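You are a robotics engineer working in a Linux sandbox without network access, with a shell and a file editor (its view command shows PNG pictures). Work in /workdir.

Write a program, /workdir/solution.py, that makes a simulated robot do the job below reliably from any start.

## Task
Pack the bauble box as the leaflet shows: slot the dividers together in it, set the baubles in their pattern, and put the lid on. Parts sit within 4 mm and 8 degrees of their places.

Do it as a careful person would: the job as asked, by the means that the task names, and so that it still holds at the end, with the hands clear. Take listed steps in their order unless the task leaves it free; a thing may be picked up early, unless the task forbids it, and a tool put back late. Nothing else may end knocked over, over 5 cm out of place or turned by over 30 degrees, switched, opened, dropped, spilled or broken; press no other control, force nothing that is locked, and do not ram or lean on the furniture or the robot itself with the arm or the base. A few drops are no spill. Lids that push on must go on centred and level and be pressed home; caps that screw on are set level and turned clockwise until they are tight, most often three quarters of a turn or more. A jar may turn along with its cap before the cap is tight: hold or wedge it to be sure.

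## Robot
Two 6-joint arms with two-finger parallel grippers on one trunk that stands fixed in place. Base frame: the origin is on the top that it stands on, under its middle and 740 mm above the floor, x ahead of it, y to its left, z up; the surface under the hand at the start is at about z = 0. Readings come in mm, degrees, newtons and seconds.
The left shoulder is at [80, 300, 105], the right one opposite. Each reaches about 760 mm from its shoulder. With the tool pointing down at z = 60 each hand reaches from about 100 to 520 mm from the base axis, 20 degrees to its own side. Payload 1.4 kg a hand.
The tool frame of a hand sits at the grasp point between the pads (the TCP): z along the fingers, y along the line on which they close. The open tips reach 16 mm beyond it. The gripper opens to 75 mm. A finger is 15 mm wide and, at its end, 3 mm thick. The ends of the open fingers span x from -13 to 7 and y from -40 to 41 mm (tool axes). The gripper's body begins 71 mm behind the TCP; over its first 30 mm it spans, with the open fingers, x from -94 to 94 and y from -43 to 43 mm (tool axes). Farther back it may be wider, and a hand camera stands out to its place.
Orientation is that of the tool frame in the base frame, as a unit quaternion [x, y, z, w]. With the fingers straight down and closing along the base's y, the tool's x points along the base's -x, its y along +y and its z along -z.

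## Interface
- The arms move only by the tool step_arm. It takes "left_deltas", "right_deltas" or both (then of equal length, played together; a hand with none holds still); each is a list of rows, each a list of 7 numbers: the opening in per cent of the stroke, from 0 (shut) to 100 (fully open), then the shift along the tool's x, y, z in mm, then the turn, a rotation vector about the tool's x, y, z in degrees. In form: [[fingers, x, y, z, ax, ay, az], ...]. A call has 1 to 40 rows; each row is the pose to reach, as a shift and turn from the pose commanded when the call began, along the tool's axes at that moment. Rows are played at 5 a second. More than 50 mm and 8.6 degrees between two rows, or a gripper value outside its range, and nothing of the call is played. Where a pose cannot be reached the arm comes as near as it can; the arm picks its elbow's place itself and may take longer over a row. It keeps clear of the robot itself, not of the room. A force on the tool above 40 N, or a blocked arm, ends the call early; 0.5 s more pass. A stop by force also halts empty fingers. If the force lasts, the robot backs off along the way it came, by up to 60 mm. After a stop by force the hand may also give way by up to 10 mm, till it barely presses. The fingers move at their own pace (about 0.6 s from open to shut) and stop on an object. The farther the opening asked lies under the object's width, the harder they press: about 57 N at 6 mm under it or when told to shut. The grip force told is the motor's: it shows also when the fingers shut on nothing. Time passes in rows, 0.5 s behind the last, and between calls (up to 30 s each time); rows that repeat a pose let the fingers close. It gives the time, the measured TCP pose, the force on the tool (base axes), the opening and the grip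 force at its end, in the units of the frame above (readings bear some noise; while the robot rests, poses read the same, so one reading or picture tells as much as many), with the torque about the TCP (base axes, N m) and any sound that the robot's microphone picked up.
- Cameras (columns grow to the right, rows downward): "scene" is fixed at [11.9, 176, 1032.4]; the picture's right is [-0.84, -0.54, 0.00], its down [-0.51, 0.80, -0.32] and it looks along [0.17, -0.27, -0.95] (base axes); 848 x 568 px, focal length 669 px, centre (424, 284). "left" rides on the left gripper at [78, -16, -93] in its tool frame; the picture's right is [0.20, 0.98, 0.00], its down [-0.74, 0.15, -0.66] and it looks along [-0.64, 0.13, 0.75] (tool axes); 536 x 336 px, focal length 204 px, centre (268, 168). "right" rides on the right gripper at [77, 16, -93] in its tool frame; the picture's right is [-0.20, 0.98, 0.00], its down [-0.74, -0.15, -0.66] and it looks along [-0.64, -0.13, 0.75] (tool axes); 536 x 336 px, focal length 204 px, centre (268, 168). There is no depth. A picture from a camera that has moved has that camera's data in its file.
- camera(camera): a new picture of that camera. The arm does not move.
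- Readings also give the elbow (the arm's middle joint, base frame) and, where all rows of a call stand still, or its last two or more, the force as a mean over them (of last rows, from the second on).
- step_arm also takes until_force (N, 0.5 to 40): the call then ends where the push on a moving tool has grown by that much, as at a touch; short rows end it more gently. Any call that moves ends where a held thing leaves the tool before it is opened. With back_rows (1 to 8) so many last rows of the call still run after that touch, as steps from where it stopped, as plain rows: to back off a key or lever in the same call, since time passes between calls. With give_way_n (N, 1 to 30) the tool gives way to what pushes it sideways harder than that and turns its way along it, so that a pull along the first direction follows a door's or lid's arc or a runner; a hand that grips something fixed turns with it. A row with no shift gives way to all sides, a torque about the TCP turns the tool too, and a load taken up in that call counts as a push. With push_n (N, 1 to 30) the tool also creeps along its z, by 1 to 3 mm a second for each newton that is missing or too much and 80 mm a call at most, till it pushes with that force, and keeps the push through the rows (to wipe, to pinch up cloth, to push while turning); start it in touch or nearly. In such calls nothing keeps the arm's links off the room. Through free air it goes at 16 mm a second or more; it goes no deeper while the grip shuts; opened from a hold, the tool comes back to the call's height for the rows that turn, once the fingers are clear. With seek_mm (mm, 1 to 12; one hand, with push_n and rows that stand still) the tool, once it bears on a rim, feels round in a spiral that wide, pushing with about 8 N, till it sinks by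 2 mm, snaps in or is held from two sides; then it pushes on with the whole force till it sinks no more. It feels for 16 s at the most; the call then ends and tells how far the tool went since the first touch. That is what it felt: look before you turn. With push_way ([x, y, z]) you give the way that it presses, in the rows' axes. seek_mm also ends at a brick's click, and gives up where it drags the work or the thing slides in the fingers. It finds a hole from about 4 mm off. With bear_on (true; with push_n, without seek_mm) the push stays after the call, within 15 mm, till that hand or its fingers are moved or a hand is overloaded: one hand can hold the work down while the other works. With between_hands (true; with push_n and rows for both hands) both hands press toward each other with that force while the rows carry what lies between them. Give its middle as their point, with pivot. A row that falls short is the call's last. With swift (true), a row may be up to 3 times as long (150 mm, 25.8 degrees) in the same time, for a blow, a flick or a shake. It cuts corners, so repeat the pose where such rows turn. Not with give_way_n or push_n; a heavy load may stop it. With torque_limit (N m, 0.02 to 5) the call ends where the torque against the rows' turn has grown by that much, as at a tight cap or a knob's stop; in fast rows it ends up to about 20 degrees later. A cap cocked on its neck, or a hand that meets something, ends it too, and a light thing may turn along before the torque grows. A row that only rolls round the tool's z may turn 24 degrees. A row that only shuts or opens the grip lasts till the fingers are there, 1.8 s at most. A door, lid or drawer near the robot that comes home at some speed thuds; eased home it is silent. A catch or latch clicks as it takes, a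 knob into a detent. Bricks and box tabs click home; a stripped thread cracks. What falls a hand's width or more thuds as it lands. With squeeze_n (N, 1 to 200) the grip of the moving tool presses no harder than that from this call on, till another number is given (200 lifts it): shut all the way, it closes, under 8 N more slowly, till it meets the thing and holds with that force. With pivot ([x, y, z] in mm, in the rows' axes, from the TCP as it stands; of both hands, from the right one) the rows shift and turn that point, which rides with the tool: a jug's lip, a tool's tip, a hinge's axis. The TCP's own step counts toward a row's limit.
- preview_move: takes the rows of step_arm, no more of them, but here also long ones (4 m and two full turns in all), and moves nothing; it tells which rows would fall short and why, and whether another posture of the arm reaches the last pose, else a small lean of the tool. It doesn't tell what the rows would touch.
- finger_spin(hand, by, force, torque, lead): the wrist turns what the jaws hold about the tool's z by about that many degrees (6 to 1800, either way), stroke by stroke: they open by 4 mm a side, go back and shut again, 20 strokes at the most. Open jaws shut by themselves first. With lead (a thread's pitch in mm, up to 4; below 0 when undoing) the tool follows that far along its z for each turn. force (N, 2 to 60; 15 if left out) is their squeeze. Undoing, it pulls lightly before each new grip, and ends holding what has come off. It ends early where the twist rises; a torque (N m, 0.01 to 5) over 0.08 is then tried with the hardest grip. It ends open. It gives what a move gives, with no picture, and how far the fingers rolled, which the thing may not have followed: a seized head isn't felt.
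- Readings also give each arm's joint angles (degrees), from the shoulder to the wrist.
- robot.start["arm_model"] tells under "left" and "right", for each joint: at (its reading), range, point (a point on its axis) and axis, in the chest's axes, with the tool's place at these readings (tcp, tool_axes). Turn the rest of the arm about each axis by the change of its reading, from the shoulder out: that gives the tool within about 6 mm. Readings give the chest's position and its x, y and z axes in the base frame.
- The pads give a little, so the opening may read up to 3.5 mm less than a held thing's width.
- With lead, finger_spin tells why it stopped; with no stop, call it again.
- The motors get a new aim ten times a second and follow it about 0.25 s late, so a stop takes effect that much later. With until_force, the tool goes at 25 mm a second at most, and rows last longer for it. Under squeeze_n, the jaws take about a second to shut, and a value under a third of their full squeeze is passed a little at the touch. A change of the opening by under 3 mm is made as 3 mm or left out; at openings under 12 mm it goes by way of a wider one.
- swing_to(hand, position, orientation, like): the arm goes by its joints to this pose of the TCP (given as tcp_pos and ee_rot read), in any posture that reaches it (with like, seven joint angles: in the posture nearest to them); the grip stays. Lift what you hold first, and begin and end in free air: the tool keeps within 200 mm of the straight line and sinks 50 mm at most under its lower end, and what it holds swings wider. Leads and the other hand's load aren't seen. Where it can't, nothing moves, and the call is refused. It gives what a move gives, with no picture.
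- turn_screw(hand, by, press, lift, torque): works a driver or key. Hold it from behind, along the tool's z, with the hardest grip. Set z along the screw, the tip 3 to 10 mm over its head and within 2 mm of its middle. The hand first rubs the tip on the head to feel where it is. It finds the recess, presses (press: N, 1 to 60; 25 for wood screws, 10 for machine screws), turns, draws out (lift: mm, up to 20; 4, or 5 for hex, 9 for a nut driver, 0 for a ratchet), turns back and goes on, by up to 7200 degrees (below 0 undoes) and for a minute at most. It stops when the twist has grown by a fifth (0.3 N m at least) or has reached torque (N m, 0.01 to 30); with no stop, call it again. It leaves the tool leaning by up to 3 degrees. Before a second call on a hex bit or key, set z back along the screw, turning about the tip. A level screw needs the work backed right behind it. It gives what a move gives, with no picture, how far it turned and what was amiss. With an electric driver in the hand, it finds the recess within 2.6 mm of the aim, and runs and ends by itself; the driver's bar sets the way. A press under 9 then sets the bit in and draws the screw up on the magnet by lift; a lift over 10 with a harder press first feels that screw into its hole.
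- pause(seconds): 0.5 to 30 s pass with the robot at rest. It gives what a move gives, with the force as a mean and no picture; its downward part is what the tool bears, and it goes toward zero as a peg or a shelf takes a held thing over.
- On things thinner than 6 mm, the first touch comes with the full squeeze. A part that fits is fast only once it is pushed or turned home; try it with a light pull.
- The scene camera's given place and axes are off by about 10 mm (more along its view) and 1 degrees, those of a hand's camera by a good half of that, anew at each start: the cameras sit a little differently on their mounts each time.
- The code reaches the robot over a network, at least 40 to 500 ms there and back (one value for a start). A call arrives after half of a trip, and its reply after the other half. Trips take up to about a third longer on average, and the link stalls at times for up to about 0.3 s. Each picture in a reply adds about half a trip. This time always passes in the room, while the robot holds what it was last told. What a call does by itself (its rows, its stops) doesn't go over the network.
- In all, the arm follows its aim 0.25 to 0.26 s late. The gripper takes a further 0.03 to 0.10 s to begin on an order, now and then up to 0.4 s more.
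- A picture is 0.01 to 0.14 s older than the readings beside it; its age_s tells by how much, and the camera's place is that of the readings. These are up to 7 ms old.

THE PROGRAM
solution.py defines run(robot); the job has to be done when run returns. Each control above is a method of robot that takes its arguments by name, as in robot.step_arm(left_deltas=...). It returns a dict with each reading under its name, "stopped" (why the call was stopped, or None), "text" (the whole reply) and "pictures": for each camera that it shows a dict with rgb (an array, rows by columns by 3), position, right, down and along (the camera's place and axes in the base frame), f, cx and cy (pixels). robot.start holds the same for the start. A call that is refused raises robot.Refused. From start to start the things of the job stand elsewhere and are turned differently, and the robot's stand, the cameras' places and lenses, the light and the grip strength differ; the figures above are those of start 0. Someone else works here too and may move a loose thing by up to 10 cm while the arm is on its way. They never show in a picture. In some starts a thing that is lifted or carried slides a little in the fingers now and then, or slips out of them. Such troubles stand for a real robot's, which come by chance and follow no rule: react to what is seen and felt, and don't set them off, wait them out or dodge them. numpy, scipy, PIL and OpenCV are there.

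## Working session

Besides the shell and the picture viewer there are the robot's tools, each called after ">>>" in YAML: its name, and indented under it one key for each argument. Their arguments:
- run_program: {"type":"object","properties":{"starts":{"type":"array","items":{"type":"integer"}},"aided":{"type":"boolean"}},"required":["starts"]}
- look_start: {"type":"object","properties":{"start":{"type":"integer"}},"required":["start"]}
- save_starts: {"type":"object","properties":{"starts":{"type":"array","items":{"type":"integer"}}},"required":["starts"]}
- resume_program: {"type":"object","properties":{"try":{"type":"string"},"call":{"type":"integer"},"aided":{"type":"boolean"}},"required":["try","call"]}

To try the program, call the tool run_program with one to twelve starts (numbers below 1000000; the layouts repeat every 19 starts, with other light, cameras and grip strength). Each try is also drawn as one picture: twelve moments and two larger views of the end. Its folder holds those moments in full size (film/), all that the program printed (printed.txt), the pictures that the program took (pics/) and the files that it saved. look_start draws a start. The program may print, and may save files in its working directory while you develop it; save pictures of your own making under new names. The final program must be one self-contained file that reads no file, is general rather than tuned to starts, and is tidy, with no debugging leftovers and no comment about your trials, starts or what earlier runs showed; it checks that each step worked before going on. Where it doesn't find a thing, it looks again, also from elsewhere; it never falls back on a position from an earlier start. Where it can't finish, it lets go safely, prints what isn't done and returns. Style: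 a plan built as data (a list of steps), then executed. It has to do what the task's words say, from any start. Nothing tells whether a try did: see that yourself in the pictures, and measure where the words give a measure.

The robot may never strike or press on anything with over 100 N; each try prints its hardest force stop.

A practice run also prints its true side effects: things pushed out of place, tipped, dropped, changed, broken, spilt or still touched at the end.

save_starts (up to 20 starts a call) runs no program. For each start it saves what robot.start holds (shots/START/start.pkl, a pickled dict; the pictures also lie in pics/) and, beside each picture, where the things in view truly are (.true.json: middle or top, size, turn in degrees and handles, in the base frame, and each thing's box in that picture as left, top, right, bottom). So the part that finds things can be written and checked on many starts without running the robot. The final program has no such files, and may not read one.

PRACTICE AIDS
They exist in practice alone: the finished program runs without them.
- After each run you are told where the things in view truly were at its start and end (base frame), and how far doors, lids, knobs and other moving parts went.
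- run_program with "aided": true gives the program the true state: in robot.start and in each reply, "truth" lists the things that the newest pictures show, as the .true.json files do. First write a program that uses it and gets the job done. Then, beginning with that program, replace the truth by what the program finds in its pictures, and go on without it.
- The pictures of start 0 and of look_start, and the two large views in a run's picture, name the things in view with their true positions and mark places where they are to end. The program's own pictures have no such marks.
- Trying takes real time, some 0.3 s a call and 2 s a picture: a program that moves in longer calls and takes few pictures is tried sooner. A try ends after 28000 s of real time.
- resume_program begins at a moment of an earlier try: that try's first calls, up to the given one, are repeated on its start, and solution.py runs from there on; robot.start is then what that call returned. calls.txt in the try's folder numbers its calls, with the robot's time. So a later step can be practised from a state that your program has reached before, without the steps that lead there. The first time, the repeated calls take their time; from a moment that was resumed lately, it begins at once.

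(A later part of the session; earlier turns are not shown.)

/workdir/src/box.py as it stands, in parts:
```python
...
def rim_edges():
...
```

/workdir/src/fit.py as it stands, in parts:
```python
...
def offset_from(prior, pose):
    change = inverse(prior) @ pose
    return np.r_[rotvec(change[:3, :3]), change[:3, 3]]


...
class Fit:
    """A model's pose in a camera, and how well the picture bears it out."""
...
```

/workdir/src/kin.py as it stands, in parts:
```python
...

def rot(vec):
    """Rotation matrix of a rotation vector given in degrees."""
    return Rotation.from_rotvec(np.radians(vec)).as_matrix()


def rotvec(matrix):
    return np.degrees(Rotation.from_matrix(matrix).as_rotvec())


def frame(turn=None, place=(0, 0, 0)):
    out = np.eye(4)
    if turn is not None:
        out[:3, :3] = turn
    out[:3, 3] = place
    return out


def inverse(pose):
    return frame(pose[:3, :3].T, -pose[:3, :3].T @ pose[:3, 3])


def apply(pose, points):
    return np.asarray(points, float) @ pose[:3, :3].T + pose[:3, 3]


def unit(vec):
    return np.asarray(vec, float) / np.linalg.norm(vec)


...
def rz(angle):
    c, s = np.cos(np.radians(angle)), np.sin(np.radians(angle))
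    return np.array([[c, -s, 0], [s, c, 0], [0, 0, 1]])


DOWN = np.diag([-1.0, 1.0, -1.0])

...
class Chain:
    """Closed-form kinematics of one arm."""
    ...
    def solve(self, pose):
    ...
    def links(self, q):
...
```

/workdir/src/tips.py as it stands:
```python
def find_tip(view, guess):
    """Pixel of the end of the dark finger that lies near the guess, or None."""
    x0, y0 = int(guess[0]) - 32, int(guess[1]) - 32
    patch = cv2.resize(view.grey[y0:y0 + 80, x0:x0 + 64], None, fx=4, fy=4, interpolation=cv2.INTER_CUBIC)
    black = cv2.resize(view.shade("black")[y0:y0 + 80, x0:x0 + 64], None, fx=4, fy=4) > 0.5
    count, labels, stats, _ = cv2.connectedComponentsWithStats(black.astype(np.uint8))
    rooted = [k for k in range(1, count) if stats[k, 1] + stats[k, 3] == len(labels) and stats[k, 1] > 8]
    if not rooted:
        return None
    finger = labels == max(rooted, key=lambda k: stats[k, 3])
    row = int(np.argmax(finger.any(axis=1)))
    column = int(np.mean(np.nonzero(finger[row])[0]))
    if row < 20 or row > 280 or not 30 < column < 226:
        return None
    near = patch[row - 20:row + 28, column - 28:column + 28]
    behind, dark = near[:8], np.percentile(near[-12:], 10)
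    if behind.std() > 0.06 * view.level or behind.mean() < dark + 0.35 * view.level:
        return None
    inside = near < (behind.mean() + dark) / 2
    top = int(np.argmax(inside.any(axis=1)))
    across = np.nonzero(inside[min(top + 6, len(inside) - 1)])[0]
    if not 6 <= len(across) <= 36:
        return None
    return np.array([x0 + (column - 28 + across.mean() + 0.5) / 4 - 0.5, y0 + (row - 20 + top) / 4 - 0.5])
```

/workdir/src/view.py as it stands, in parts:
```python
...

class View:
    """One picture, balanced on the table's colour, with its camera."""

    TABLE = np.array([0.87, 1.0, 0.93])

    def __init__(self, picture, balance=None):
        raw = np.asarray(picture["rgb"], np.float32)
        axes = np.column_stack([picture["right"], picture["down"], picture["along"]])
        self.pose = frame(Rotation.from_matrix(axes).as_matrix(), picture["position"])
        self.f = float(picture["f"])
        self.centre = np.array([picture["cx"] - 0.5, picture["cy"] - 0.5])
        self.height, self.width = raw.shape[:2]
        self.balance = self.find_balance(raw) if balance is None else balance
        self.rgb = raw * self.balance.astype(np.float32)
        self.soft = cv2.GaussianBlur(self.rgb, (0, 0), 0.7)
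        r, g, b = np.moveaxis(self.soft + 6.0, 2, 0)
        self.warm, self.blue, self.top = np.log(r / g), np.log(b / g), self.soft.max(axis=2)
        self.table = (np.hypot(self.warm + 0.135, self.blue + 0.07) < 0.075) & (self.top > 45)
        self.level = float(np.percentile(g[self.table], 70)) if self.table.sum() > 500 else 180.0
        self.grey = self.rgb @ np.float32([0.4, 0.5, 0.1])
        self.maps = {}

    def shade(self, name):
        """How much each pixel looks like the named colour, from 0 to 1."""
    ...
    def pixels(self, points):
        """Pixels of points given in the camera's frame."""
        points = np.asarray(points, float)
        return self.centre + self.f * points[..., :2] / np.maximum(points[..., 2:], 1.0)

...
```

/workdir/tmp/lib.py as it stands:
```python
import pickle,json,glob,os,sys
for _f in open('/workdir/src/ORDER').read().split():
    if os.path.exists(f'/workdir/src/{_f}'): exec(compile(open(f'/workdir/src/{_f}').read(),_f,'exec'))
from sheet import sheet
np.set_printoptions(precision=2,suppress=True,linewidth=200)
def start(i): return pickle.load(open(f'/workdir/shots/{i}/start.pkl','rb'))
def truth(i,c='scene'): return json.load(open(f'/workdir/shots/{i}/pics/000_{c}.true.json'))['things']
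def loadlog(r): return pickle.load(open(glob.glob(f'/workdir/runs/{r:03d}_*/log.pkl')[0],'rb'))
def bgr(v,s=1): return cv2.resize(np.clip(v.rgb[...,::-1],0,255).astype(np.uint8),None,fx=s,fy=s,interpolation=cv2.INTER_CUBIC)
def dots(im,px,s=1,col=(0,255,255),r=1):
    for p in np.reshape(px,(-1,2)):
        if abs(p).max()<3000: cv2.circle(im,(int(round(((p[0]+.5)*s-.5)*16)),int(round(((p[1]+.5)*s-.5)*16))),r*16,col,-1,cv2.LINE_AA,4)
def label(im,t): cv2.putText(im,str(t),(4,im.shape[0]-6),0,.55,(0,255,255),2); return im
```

View /workdir/tmp/s.png

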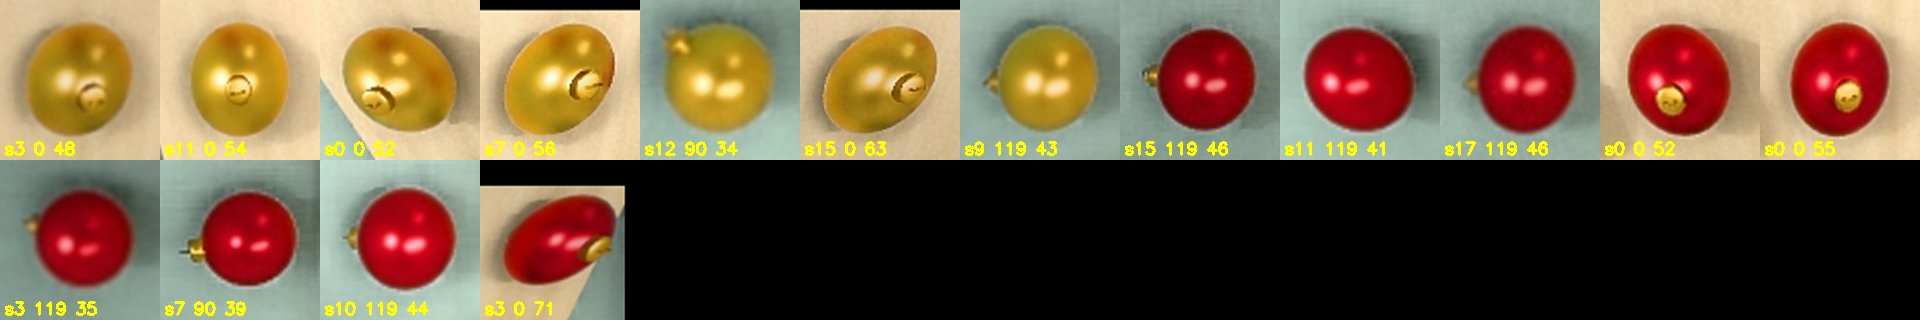

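```bash
cd /workdir; cat > src/calib.py <<'E'


FINGER_END = np.array([5.0, 1.5, 16.0])


class Calibration:
    """Kalman filter over both arms' joint offsets, camera mounts and play, and the place of the box."""

    ARM_SPREAD = np.r_[[1.5, 1.5, 1.5, 2.0, 2.0, 2.0], [0.6] * 3, [6.0] * 3, 0.08]
    BOX = np.arange(26, 29)

    def __init__(self):
        self.state = np.zeros(29)
        self.covariance = np.diag(np.r_[self.ARM_SPREAD, self.ARM_SPREAD, 1.0, 1.0, 1.0] ** 2)

    @staticmethod
    def slots(arm):
        return np.arange(13) + (0 if arm.side == "left" else 13)

    def update(self, slots, misses_of, gate):
        """Takes in a measurement, given as a function from the values to its scaled misses, if it is plausible."""
        state, block = self.state, self.covariance[np.ix_(slots, slots)]
        for _ in range(3):
            miss = misses_of(state[slots])
            slope = np.column_stack([(misses_of(state[slots] + step) - miss) / 0.01
                                     for step in 0.01 * np.eye(len(slots))])
            spread = slope @ block @ slope.T + np.eye(len(miss))
            surprise = miss + slope @ (self.state - state)[slots]
            gain = self.covariance[:, slots] @ slope.T @ np.linalg.inv(spread)
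            state, before = self.state - gain @ surprise, state
            if np.abs(state - before).max() < 0.5:
                break
        self.surprise = surprise @ np.linalg.solve(spread, surprise)
        if self.surprise > gate:
            return False
        self.state, self.covariance = state, self.covariance - gain @ spread @ gain.T
        return True

    def see_tips(self, arm, view):
        """Learns the camera's mount from the fingertips in a picture; tells how many it took."""
        taken = 0
        for side in (-1, 1):
            end = (FINGER_END + [0, arm.opening / 2, 0]) * [1, side, 1]
            pixel = find_tip(view, view.pixels(apply(inverse(arm.mount()), end)))
            if pixel is not None:
                taken += self.update(self.slots(arm), lambda values: (
                    view.pixels(apply(inverse(arm.mount(values)), end)) - pixel) / 0.5, 16.0)
        return taken

    def forget_box(self, place):
        self.state[self.BOX] = place[0, 3], place[1, 3], yaw_of(place)
        self.covariance[self.BOX, :] = self.covariance[:, self.BOX] = 0.0
        self.covariance[self.BOX, self.BOX] = 200.0 ** 2, 200.0 ** 2, 40.0 ** 2

    def see_box(self, arm, fit):
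        """Learns from a view of the box; false where it doesn't go with the earlier views."""
        back, turn = inverse(fit.pose), fit.pose[:3, :3].T
        carry = np.block([[turn, np.zeros((3, 3))], [np.radians(np.cross(back[:3, 3], turn.T).T), turn]])
        noise = fit.covariance + carry @ np.diag([0.17] * 3 + [0.5] * 3) ** 2 @ carry.T
        scale = np.linalg.inv(np.linalg.cholesky(noise))
        quarter = 90.0 * np.round((yaw_of(fit.place) - self.state[28]) / 90.0)

        def misses_of(values):
            box = frame(rz(values[15] + quarter), [values[13], values[14], 0.0])
            return scale @ offset_from(fit.pose, inverse(arm.camera(values[:13])) @ box)

        return self.update(np.r_[self.slots(arm), self.BOX], misses_of, 30.0)
E
cat >> src/kin.py <<'E'
E
python3 - <<'E'
import re
s=open('/workdir/src/kin.py').read()
s=s.replace('''DOWN = np.diag''','''def yaw_of(pose):
    return np.degrees(np.arctan2(pose[1, 0], pose[0, 0]))


def bearing_of(vec):
    return np.degrees(np.arctan2(vec[1], vec[0]))


def angle_between(a, b):
    return np.degrees(np.arccos(np.clip(unit(a) @ unit(b), -1.0, 1.0)))


def moved(pose, shift):
    return frame(pose[:3, :3], pose[:3, 3] + shift)


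def levelled(pose, z):
    return frame(rz(yaw_of(pose)), [pose[0, 3], pose[1, 3], z])


UP = np.array([0.0, 0.0, 1.0])
DOWN = np.diag''')
s=s.replace('''def rot(vec):
    """Rotation matrix of a rotation vector given in degrees."""
    return Rotation.from_rotvec(np.radians(vec)).as_matrix()


def rotvec(matrix):
    return np.degrees(Rotation.from_matrix(matrix).as_rotvec())
''','''def rot(vec):
    """Rotation matrix of a rotation vector given in degrees."""
    return cv2.Rodrigues(np.radians(np.asarray(vec, float)))[0]


def rotvec(matrix):
    sine = np.array([matrix[2, 1] - matrix[1, 2], matrix[0, 2] - matrix[2, 0], matrix[1, 0] - matrix[0, 1]]) / 2
    size, cosine = np.linalg.norm(sine), (np.trace(matrix) - 1) / 2
    if cosine < -0.9:
        return np.degrees(Rotation.from_matrix(matrix).as_rotvec())
    return sine * np.degrees(np.arctan2(size, cosine)) / max(size, 1e-12)
''')
open('/workdir/src/kin.py','w').write(s)
s=open('/workdir/src/tips.py').read()
s=s.replace('''    x0, y0 = int(guess[0]) - 32, int(guess[1]) - 32
    patch = cv2.resize(view.grey[y0:y0 + 80, x0:x0 + 64], None, fx=4, fy=4, interpolation=cv2.INTER_CUBIC)
    black = cv2.resize(view.shade("black")[y0:y0 + 80, x0:x0 + 64], None, fx=4, fy=4) > 0.5
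''','''    x0, y0 = int(guess[0]) - 45, int(guess[1]) - 45
    patch = cv2.resize(view.grey[y0:y0 + 90, x0:x0 + 90], None, fx=4, fy=4, interpolation=cv2.INTER_CUBIC)
    black = cv2.resize(view.shade("black")[y0:y0 + 90, x0:x0 + 90], None, fx=4, fy=4) > 0.5
''').replace("row > 280 or not 30 < column < 226","row > 325 or not 30 < column < 330")
open('/workdir/src/tips.py','w').write(s)
E
cat > src/arm.py <<'E'


class Arm:
    """One arm, moved in true joint angles: the calibration and the joints' friction are allowed for."""

    PLAY = 0.17

    def __init__(self, robot, side, calibration):
        self.robot, self.side, self.calibration, self.chain = robot, side, calibration, Chain(side)
        self.friction, self.sag = np.array([0.25, 0.75, 0.65, 0.3, 0.4, 0.3]), np.zeros(6)
        self.slack, self.read, self.aim = 0.0, None, None
        self.take(robot.start)
        self.grip = self.opening
        picture = robot.start["pictures"][side]
        self.given_mount = inverse(self.chain.links(self.read)[1]) @ picture_pose(picture)

    def take(self, reply):
        """Keeps the readings of a reply."""
        read = np.delete(reply[f"{self.side}_joint angles"], 2).astype(float)
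        finer = self.chain.solve(frame(self.chain.links(read)[1][:3, :3], reply[f"{self.side}_tcp_pos"]))
        read = finer if finer is not None and np.abs(finer - read).max() < 0.3 else read
        if self.read is not None:
            self.slack = self.slack_after(self.slack, read[0] - self.read[0])
        self.read, self.opening = read, float(reply[f"{self.side}_opening"])
        self.force, self.stopped = np.array(reply[f"{self.side}_force"], float), reply.get("stopped")

    def slack_after(self, slack, turn):
        return float(np.clip(slack - turn / self.PLAY, -1.0, 1.0))

    def errors(self, values=None):
        return self.calibration.state[self.calibration.slots(self)] if values is None else values

    def offsets(self, slack, values=None):
        values = self.errors(values)
        return values[:6] + [(self.PLAY + values[12]) * slack, 0, 0, 0, 0, 0]

    def joints(self, values=None):
        return self.read + self.offsets(self.slack, values)

    def pose(self, values=None):
        return self.chain.links(self.joints(values))[1]

    def mount(self, values=None):
        values = self.errors(values)
        return frame(self.given_mount[:3, :3] @ rot(values[6:9]), self.given_mount[:3, 3] + values[9:12])

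    def camera(self, values=None):
        return self.pose(values) @ self.mount(values)
E
python3 - <<'E'
s=open('/workdir/src/view.py').read()
s=s.replace('''class View:''','''def picture_pose(picture):
    axes = np.column_stack([picture["right"], picture["down"], picture["along"]])
    return frame(Rotation.from_matrix(axes).as_matrix(), picture["position"])


class View:''').replace('''        axes = np.column_stack([picture["right"], picture["down"], picture["along"]])
        self.pose = frame(Rotation.from_matrix(axes).as_matrix(), picture["position"])
''','''        self.pose = picture_pose(picture)
''')
open('/workdir/src/view.py','w').write(s)
E
echo "kin.py view.py fit.py box.py tips.py calib.py arm.py" > src/ORDER
cat > tmp/t12.py <<'E'
from lib import *
from scipy.optimize import least_squares
import time
class R: pass
log=loadlog(5); r=R(); r.start=start(11)
cal=Calibration(); arms={s:Arm(r,s,cal) for s in ('left','right')}
first=True; tips={'left':[],'right':[]}
for k in list(range(0,27))+list(range(29,50)):
    e=log[k]; a=arms[e['cam']]; a.take(e['reading']); v=View(e['pic']); 
    dq=a.chain.solve(v.pose@inverse(a.given_mount))-a.read
    v.pose=a.camera()
    b=[t for t in e['truth'] if t['name']=='bauble box'][0]; W=frame(rz(b['yaw']),[*b['centre'][:2],0])
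    cov=cv2.dilate(v.shade('black'),np.ones((5,5),np.uint8))
    t=time.time()
    F=Fit(v,inverse(v.pose)@W,rim_edges(),[8,8,8,20,20,20],[24,10,3,2],cov); t1=time.time()
    if first: cal.forget_box(F.place); first=False
    ok=cal.see_box(a,F)
    P=a.camera()@F.pose
    print(k,e['cam'][0],ok,'%.1f'%cal.surprise,'pre',offset_from(W,F.place).round(1),'post',offset_from(W,P).round(1),'%.2f %.2f %.2f'%(np.abs(dq).max(),t1-t,time.time()-t1))
    px=[find_tip(v,v.pixels(apply(inverse(a.mount()),[5,sg*39,16]))) for sg in (-1,1)]
    if px[0] is not None and px[1] is not None: tips[e['cam']].append((np.array(px),a.opening))
for s,a in arms.items():
    print(s,a.errors(),np.sqrt(np.diag(cal.covariance))[cal.slots(a)])
    px=np.median([t[0] for t in tips[s]],0); print(len(tips[s]),px.ravel(),np.std([t[0] for t in tips[s]],0).ravel(),np.mean([t[1] for t in tips[s]]))
    f=lambda x:np.concatenate([v.pixels(apply(inverse(a.mount()),[x[0],x[1]+sg*39,x[2]]))-p for sg,p in zip((-1,1),px)])
    q=least_squares(f,[6,0,15]); print(q.x,q.fun)
E
python3 tmp/t12.py
```

```text
0 l True 0.5 pre [ -1.4   0.8   1.6 -11.5 -17.8  -0. ] post [-0.   0.   1.5 -6.5 -8.8 -0. ] 0.37 0.06 0.01
1 l True 3.2 pre [ 0.1  0.2  1.3 -6.7 -7.2 -0.7] post [ 0.1  0.1  1.3 -6.2 -7.4 -0.3] 0.20 0.16 0.02
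2 l True 6.8 pre [ 0.3  0.   1.2 -3.5 18.6 -1.7] post [ 0.  -0.   1.   1.   4.7  0.1] 0.22 0.09 0.01
3 l True 0.6 pre [-0.   0.   1.1  1.2  4.8  0. ] post [-0.  -0.   1.1  1.   4.7  0. ] 0.20 0.05 0.00
4 l True 1.1 pre [-0.1 -0.1  1.   1.4  4.9 -0.4] post [-0.1 -0.1  0.7  1.1  5.2 -0.3] 0.23 0.12 0.01
5 l True 1.5 pre [ 0.  -0.3  0.8  1.3  5.5  0.1] post [ 0.1 -0.2  0.  -0.1  5.6  0. ] 0.19 0.09 0.01
6 l True 3.9 pre [ 0.1 -0.2 -0.   0.4  6.7 -0.1] post [ 0.1 -0.2 -0.5 -0.6  5.8 -0.2] 0.26 0.05 0.01
7 l True 2.7 pre [ 0.2 -0.1 -0.7 -1.8  6.1 -0.4] post [ 0.2 -0.  -0.7 -2.4  5.2 -0.4] 0.20 0.06 0.01
8 l True 3.2 pre [-0.  -0.3 -0.5 -2.   5.5  0. ] post [-0.  -0.2 -0.6 -3.3  3.2 -0.1] 0.11 0.05 0.02
9 l True 1.4 pre [ 0.4  0.1 -0.6 -3.8  2.8  0.2] post [ 0.3  0.1 -0.7 -4.2  3.3  0.2] 0.09 0.08 0.01
10 l True 0.8 pre [ 0.2  0.1 -0.7 -4.4  3.1 -0.1] post [ 0.2  0.1 -0.7 -4.5  3.4 -0.1] 0.09 0.08 0.01
11 l True 2.9 pre [ 0.1 -0.3 -0.9 -3.8  4.3 -0.4] post [ 0.  -0.3 -0.8 -3.9  3.6 -0.4] 0.15 0.11 0.01
12 l True 4.0 pre [ 0.2 -0.1 -0.9 -3.7  4.3 -0.4] post [ 0.2 -0.1 -0.7 -3.3  4.3 -0.3] 0.25 0.11 0.01
13 l True 0.8 pre [-0.2  0.  -0.6 -4.1  2.8 -0. ] post [-0.2  0.  -0.7 -4.1  3.1 -0. ] 0.20 0.04 0.00
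14 l True 1.2 pre [ 0.1  0.  -0.5 -3.4  3.4 -0.3] post [ 0.  -0.  -0.6 -3.8  3.5 -0.2] 0.24 0.04 0.01
15 l True 1.3 pre [-0.2 -0.1 -0.7 -3.7  3.6  0.5] post [-0.2 -0.1 -0.7 -3.6  3.5  0.4] 0.27 0.04 0.00
16 l True 2.2 pre [-0.2  0.1 -0.6 -4.7  3.   0.9] post [-0.2  0.1 -0.6 -3.2  4.2  0.6] 0.19 0.04 0.01
17 l True 3.1 pre [-0.2  0.4 -0.6 -3.6  4.2  0.2] post [-0.2  0.4 -0.9 -4.   4.8  0.2] 0.18 0.08 0.01
18 l True 3.5 pre [-0.  -0.3 -1.1 -2.5  5.8  0.1] post [-0.  -0.3 -1.1 -2.4  6.   0.2] 0.15 0.05 0.00
19 l True 5.9 pre [ 0.4 -0.1 -1.1 -2.1  7.2 -0.2] post [ 0.4 -0.1 -1.1 -1.7  7.2 -0.1] 0.20 0.04 0.01
20 l True 2.2 pre [-0.2 -0.1 -1.3 -2.9  5.   0.2] post [-0.2 -0.1 -1.5 -3.7  5.8  0.2] 0.13 0.04 0.01
21 l True 3.1 pre [ 0.4  0.1 -1.5 -3.5  7.8 -0.4] post [ 0.4  0.1 -1.5 -3.3  7.4 -0.3] 0.06 0.04 0.00
22 l True 1.6 pre [ 0.1  0.2 -1.4 -3.3  6.3 -0.5] post [ 0.1  0.2 -1.3 -3.5  5.7 -0.4] 0.12 0.05 0.01
23 l False 12394.8 pre [ 0.1 -0.1 -0.8 -2.6  7.4 -0.4] post [ 0.1 -0.1 -0.8 -2.6  7.4 -0.4] 0.23 0.04 0.01
24 l False 11955.1 pre [ 1.5 -1.  -1.6  0.3  5.5  2. ] post [ 1.5 -1.  -1.6  0.3  5.5  2. ] 0.26 0.04 0.01
25 l False 7603.2 pre [ 0.2  0.2 -0.7 -2.8  7.8  0.5] post [ 0.2  0.2 -0.7 -2.8  7.8  0.5] 0.16 0.04 0.01
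26 l False 7781.4 pre [ 0.2 -0.  -0.7 -2.7  8.8  0.2] post [ 0.2 -0.  -0.7 -2.7  8.8  0.2] 0.14 0.04 0.01
29 r False 70.3 pre [-0.8 -4.   1.  17.5  9.2 -0.8] post [-0.8 -4.   1.  17.5  9.2 -0.8] 0.20 0.04 0.01
30 r False 71.8 pre [-0.5 -4.2  1.2 16.9 10.3 -1.1] post [-0.5 -4.2  1.2 16.9 10.3 -1.1] 0.36 0.12 0.03
31 r False 72.4 pre [-0.2 -3.7  1.2 14.4 11.8 -2.1] post [-0.2 -3.7  1.2 14.4 11.8 -2.1] 0.44 0.04 0.01
32 r False 79.6 pre [-1.8 -1.2  0.1  3.3 16.9 13.9] post [-1.8 -1.2  0.1  3.3 16.9 13.9] 0.27 0.04 0.01
33 r False 74.7 pre [ 0.2 -4.1  1.3 13.2 10.3 -2.1] post [ 0.2 -4.1  1.3 13.2 10.3 -2.1] 0.46 0.04 0.01
34 r False 68.3 pre [ 0.3 -3.8  1.4 14.3  9.1 -0.7] post [ 0.3 -3.8  1.4 14.3  9.1 -0.7] 0.56 0.04 0.01
35 r False 66.0 pre [ 0.4 -3.8  1.2 15.4  9.1 -0.1] post [ 0.4 -3.8  1.2 15.4  9.1 -0.1] 0.64 0.10 0.02
36 r False 63.7 pre [ 0.2 -3.7  1.4 17.1  8.3  0.1] post [ 0.2 -3.7  1.4 17.1  8.3  0.1] 0.36 0.04 0.01
37 r False 61.2 pre [ 0.2 -3.6  1.3 17.8  8.7  1.5] post [ 0.2 -3.6  1.3 17.8  8.7  1.5] 0.72 0.04 0.01
38 r False 66.9 pre [ 0.5 -3.7  1.3 14.9  9.6 -0.4] post [ 0.5 -3.7  1.3 14.9  9.6 -0.4] 0.19 0.04 0.01
39 r False 72.6 pre [ 0.2 -3.9  1.3 13.9 10.7 -1.3] post [ 0.2 -3.9  1.3 13.9 10.7 -1.3] 0.35 0.04 0.01
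40 r False 72.4 pre [-0.2 -3.7  1.1 14.3 12.  -1.5] post [-0.2 -3.7  1.1 14.3 12.  -1.5] 0.14 0.04 0.01
41 r False 59.4 pre [ 0.  -3.5  1.  16.7 11.5 -1.2] post [ 0.  -3.5  1.  16.7 11.5 -1.2] 0.37 0.04 0.01
42 r False 71.4 pre [-0.6 -4.1  1.4 15.  11.7 -1.7] post [-0.6 -4.1  1.4 15.  11.7 -1.7] 0.26 0.04 0.01
43 r False 67.6 pre [-1.  -4.5  1.2 19.6  8.6  2.6] post [-1.  -4.5  1.2 19.6  8.6  2.6] 0.23 0.04 0.01
44 r False 68.6 pre [-0.3 -4.3  1.5 16.8  8.1  0.6] post [-0.3 -4.3  1.5 16.8  8.1  0.6] 0.15 0.03 0.01
45 r False 72.7 pre [ 0.1 -4.2  1.4 13.7  9.9 -2.5] post [ 0.1 -4.2  1.4 13.7  9.9 -2.5] 0.22 0.04 0.01
46 r False 62.1 pre [ 0.4 -4.3  1.3 17.   9.9 -4.2] post [ 0.4 -4.3  1.3 17.   9.9 -4.2] 0.25 0.08 0.02
47 r False 63.2 pre [ 0.1 -3.9  1.4 17.9  7.3 -0.5] post [ 0.1 -3.9  1.4 17.9  7.3 -0.5] 0.27 0.10 0.02
48 r False 62.1 pre [ 0.6 -3.2  1.  15.4  9.7  0.2] post [ 0.6 -3.2  1.  15.4  9.7  0.2] 0.31 0.05 0.02
49 r False 63.5 pre [ 0.4 -4.   1.5 18.3  9.2  3. ] post [ 0.4 -4.   1.5 18.3  9.2  3. ] 0.21 0.11 0.02
left [ 0.64  0.18  0.79  0.15 -0.02 -2.11  0.33 -0.06 -0.26 12.27  3.04 -7.75 -0.04] [1.23 0.3  0.48 0.25 0.06 0.63 0.06 0.36 0.42 0.23 1.29 0.98 0.02]
0 [nan] [nan] nan
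numpy/_core/fromnumeric.py:3860: RuntimeWarning: Mean of empty slice.
  return _methods._mean(a, axis=axis, dtype=dtype,
numpy/_core/_methods.py:144: RuntimeWarning: invalid value encountered in scalar divide
  ret = ret.dtype.type(ret / rcount)
numpy/_core/_methods.py:222: RuntimeWarning: Degrees of freedom <= 0 for slice
  ret = _var(a, axis=axis, dtype=dtype, out=out, ddof=ddof,
numpy/_core/_methods.py:180: RuntimeWarning: invalid value encountered in divide
  arrmean = um.true_divide(arrmean, div, out=arrmean,
numpy/_core/_methods.py:214: RuntimeWarning: invalid value encountered in scalar divide
  ret = ret.dtype.type(ret / rcount)
Traceback (most recent call last):
  File "/workdir/tmp/t12.py", line 26, in <module>
    q=least_squares(f,[6,0,15]); print(q.x,q.fun)
  File "/workdir/tmp/t12.py", line 25, in <lambda>
    f=lambda x:np.concatenate([v.pixels(apply(inverse(a.mount()),[x[0],x[1]+sg*39,x[2]]))-p for sg,p in zip((-1,1),px)])
                                                                                                        ~~~^^^^^^^^^^^
TypeError: 'numpy.float64' object is not iterable
```

```bash
cd /workdir; python3 - <<'E'
s=open('/workdir/tmp/t12.py').read()
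s=s.replace("    ok=cal.see_box(a,F)\n","    ok=cal.see_box(a,F)\n    if not ok: print('moved',b['centre'],b['yaw']); cal.forget_box(F.place); ok=cal.see_box(a,F)\n")
s=s.replace("[5,sg*39,16]","[5,sg*(a.opening/2+1.5),16]").replace("x[1]+sg*39","x[1]+sg*(a.opening/2+1.5)").replace("    px=[find","    if k in (0,29): print(a.opening)\n    px=[find")
open('/workdir/tmp/t12.py','w').write(s)
E
python3 tmp/t12.py 2>&1 | tail -42 | cut -c1-170
```

```text
14 l True 1.2 pre [ 0.1  0.  -0.5 -3.4  3.4 -0.3] post [ 0.  -0.  -0.6 -3.8  3.5 -0.2] 0.24 0.05 0.01
15 l True 1.3 pre [-0.2 -0.1 -0.7 -3.7  3.6  0.5] post [-0.2 -0.1 -0.7 -3.6  3.5  0.4] 0.27 0.07 0.01
16 l True 2.2 pre [-0.2  0.1 -0.6 -4.7  3.   0.9] post [-0.2  0.1 -0.6 -3.2  4.2  0.6] 0.19 0.05 0.01
17 l True 3.1 pre [-0.2  0.4 -0.6 -3.6  4.2  0.2] post [-0.2  0.4 -0.9 -4.   4.8  0.2] 0.18 0.05 0.01
18 l True 3.5 pre [-0.  -0.3 -1.1 -2.5  5.8  0.1] post [-0.  -0.3 -1.1 -2.4  6.   0.2] 0.15 0.05 0.00
19 l True 5.9 pre [ 0.4 -0.1 -1.1 -2.1  7.2 -0.2] post [ 0.4 -0.1 -1.1 -1.7  7.2 -0.1] 0.20 0.05 0.01
20 l True 2.2 pre [-0.2 -0.1 -1.3 -2.9  5.   0.2] post [-0.2 -0.1 -1.5 -3.7  5.8  0.2] 0.13 0.05 0.01
21 l True 3.1 pre [ 0.4  0.1 -1.5 -3.5  7.8 -0.4] post [ 0.4  0.1 -1.5 -3.3  7.4 -0.3] 0.06 0.05 0.00
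22 l True 1.6 pre [ 0.1  0.2 -1.4 -3.3  6.3 -0.5] post [ 0.1  0.2 -1.3 -3.5  5.7 -0.4] 0.12 0.05 0.01
moved [174.0, 9.0, 27.0] 73.0
23 l True 0.4 pre [ 0.1 -0.1 -0.8 -2.6  7.4 -0.4] post [ 0.1 -0.1 -0.8 -2.6  7.4 -0.4] 0.23 0.05 0.02
24 l True 11.8 pre [ 1.5 -1.  -1.6  0.4  5.5  2. ] post [ 1.4 -1.  -1.5  0.1  5.2  2. ] 0.26 0.07 0.00
25 l True 1.5 pre [ 0.2  0.2 -0.6 -3.   7.5  0.4] post [ 0.1  0.1 -0.6 -3.1  7.3  0.4] 0.16 0.05 0.01
26 l True 2.0 pre [ 0.2 -0.1 -0.6 -3.   8.3  0.1] post [ 0.2 -0.1 -0.6 -2.9  8.2  0.1] 0.14 0.04 0.00
29 r True 3.0 pre [-0.8 -4.   1.  17.5  9.2 -0.8] post [-0.  -0.  -0.6 -2.8  7.2 -0.1] 0.20 0.06 0.01
36.0
30 r True 1.8 pre [ 0.1 -0.2 -0.4 -3.2  8.2 -0.4] post [ 0.  -0.2 -0.4 -2.8  7.4 -0.2] 0.36 0.05 0.01
31 r True 3.9 pre [ 0.2  0.3 -0.4 -3.1  8.5 -1. ] post [ 0.2  0.2 -0.8 -4.3  8.9 -0.6] 0.44 0.04 0.01
32 r True 3.5 pre [ 0.6 -0.4 -0.5 -2.7  8.9  0.7] post [ 0.5 -0.5 -0.4 -3.2  8.2  0.5] 0.27 0.05 0.01
33 r True 4.8 pre [ 0.2 -0.6 -0.5 -2.1  7.5 -0.9] post [ 0.1 -0.3 -0.6 -3.   7.8 -0.6] 0.46 0.04 0.00
34 r True 7.6 pre [ 0.2 -0.1 -0.5 -1.3  7.5  0.6] post [ 0.1 -0.  -0.4 -1.8  7.4  0.4] 0.56 0.05 0.01
35 r True 5.5 pre [ 0.2 -0.1 -0.6 -0.9  8.3  0.7] post [ 0.1 -0.1 -0.9 -2.8  9.   0.6] 0.64 0.06 0.01
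36 r True 5.2 pre [-0.1 -0.3 -0.8 -2.3  8.6  0.2] post [-0.1 -0.2 -0.9 -3.5  9.2  0.2] 0.36 0.05 0.01
37 r True 4.0 pre [ 0.1 -0.1 -1.  -3.6  9.6  1.4] post [ 0.  -0.1 -1.2 -4.7 10.5  1.2] 0.72 0.04 0.01
38 r True 1.4 pre [ 0.1 -0.  -1.2 -5.9 11.4 -0.1] post [ 0.1 -0.  -1.3 -5.9 11.1 -0.1] 0.19 0.06 0.00
39 r True 0.3 pre [ 0.1  0.1 -1.3 -5.7 10.9  0. ] post [ 0.1  0.1 -1.4 -5.8 10.8  0. ] 0.35 0.04 0.00
40 r True 2.4 pre [ 0.1  0.4 -1.5 -6.2 11.   0.2] post [ 0.1  0.4 -1.5 -5.9 10.7  0.2] 0.14 0.05 0.00
41 r True 3.3 pre [ 0.1 -0.  -1.5 -4.1  9.  -0.7] post [ 0.1  0.1 -1.1 -3.7  8.  -0.4] 0.37 0.04 0.01
42 r True 6.3 pre [ 0.2  0.1 -0.7 -5.8 10.3  0.3] post [ 0.2  0.1 -0.6 -5.3  9.2  0.2] 0.26 0.04 0.01
43 r True 11.4 pre [-0.1 -0.5 -0.9 -1.5  7.4  1.3] post [-0.1 -0.5 -1.1 -4.4  8.9  0.8] 0.23 0.05 0.01
44 r True 3.8 pre [-0.  -0.3 -0.9 -6.   8.9 -1.4] post [-0.  -0.3 -0.9 -5.2  8.9 -1.2] 0.15 0.05 0.01
45 r True 7.3 pre [ 0.4  0.1 -0.8 -6.2  8.8  0.4] post [ 0.3  0.1 -0.8 -6.4  8.9  0.3] 0.22 0.05 0.01
46 r True 7.4 pre [ 0.1 -1.1 -0.7 -0.5  7.7 -3.6] post [ 0.1 -1.  -0.6 -0.6  7.  -3.7] 0.25 0.09 0.02
47 r True 6.9 pre [ 0.2  0.  -0.7 -5.1  7.   0. ] post [ 0.1  0.  -0.7 -5.4  7.6  0.1] 0.27 0.04 0.01
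48 r True 1.9 pre [-0.2  0.2 -0.9 -5.6  7.9  0.4] post [-0.1  0.2 -0.9 -5.5  8.1  0.4] 0.31 0.04 0.00
49 r True 3.5 pre [ 0.1 -0.6 -0.8 -4.7  8.6 -0.1] post [ 0.1 -0.5 -0.7 -4.8  8.4 -0.1] 0.21 0.04 0.00
left [ 1.04  0.45  0.4   0.25 -0.03 -1.73  0.3  -0.06 -0.24 12.33  3.16 -7.52 -0.04] [0.19 0.24 0.4  0.24 0.05 0.61 0.06 0.36 0.41 0.21 1.28 0.96 0.02]
18 [259.75 152.   259.75 152.  ] [9.94 4.24 9.94 4.24] 0.0
[-38784.44   5526.02  53159.97] [-0. -0.  0.  0.]
right [-0.81 -0.33  2.31  1.79  0.77  1.12  0.09 -0.32 -0.11 -3.06  1.34 -5.26 -0.04] [0.18 0.26 0.43 0.25 0.06 0.63 0.06 0.37 0.43 0.24 1.18 0.93 0.02]
4 [234.44 144.12 295.38 133.75] [0.06 0.12 0.05 0.11] 36.0
[ 6.08  0.27 10.31] [ 0.02  0.14 -0.02 -0.13]
```

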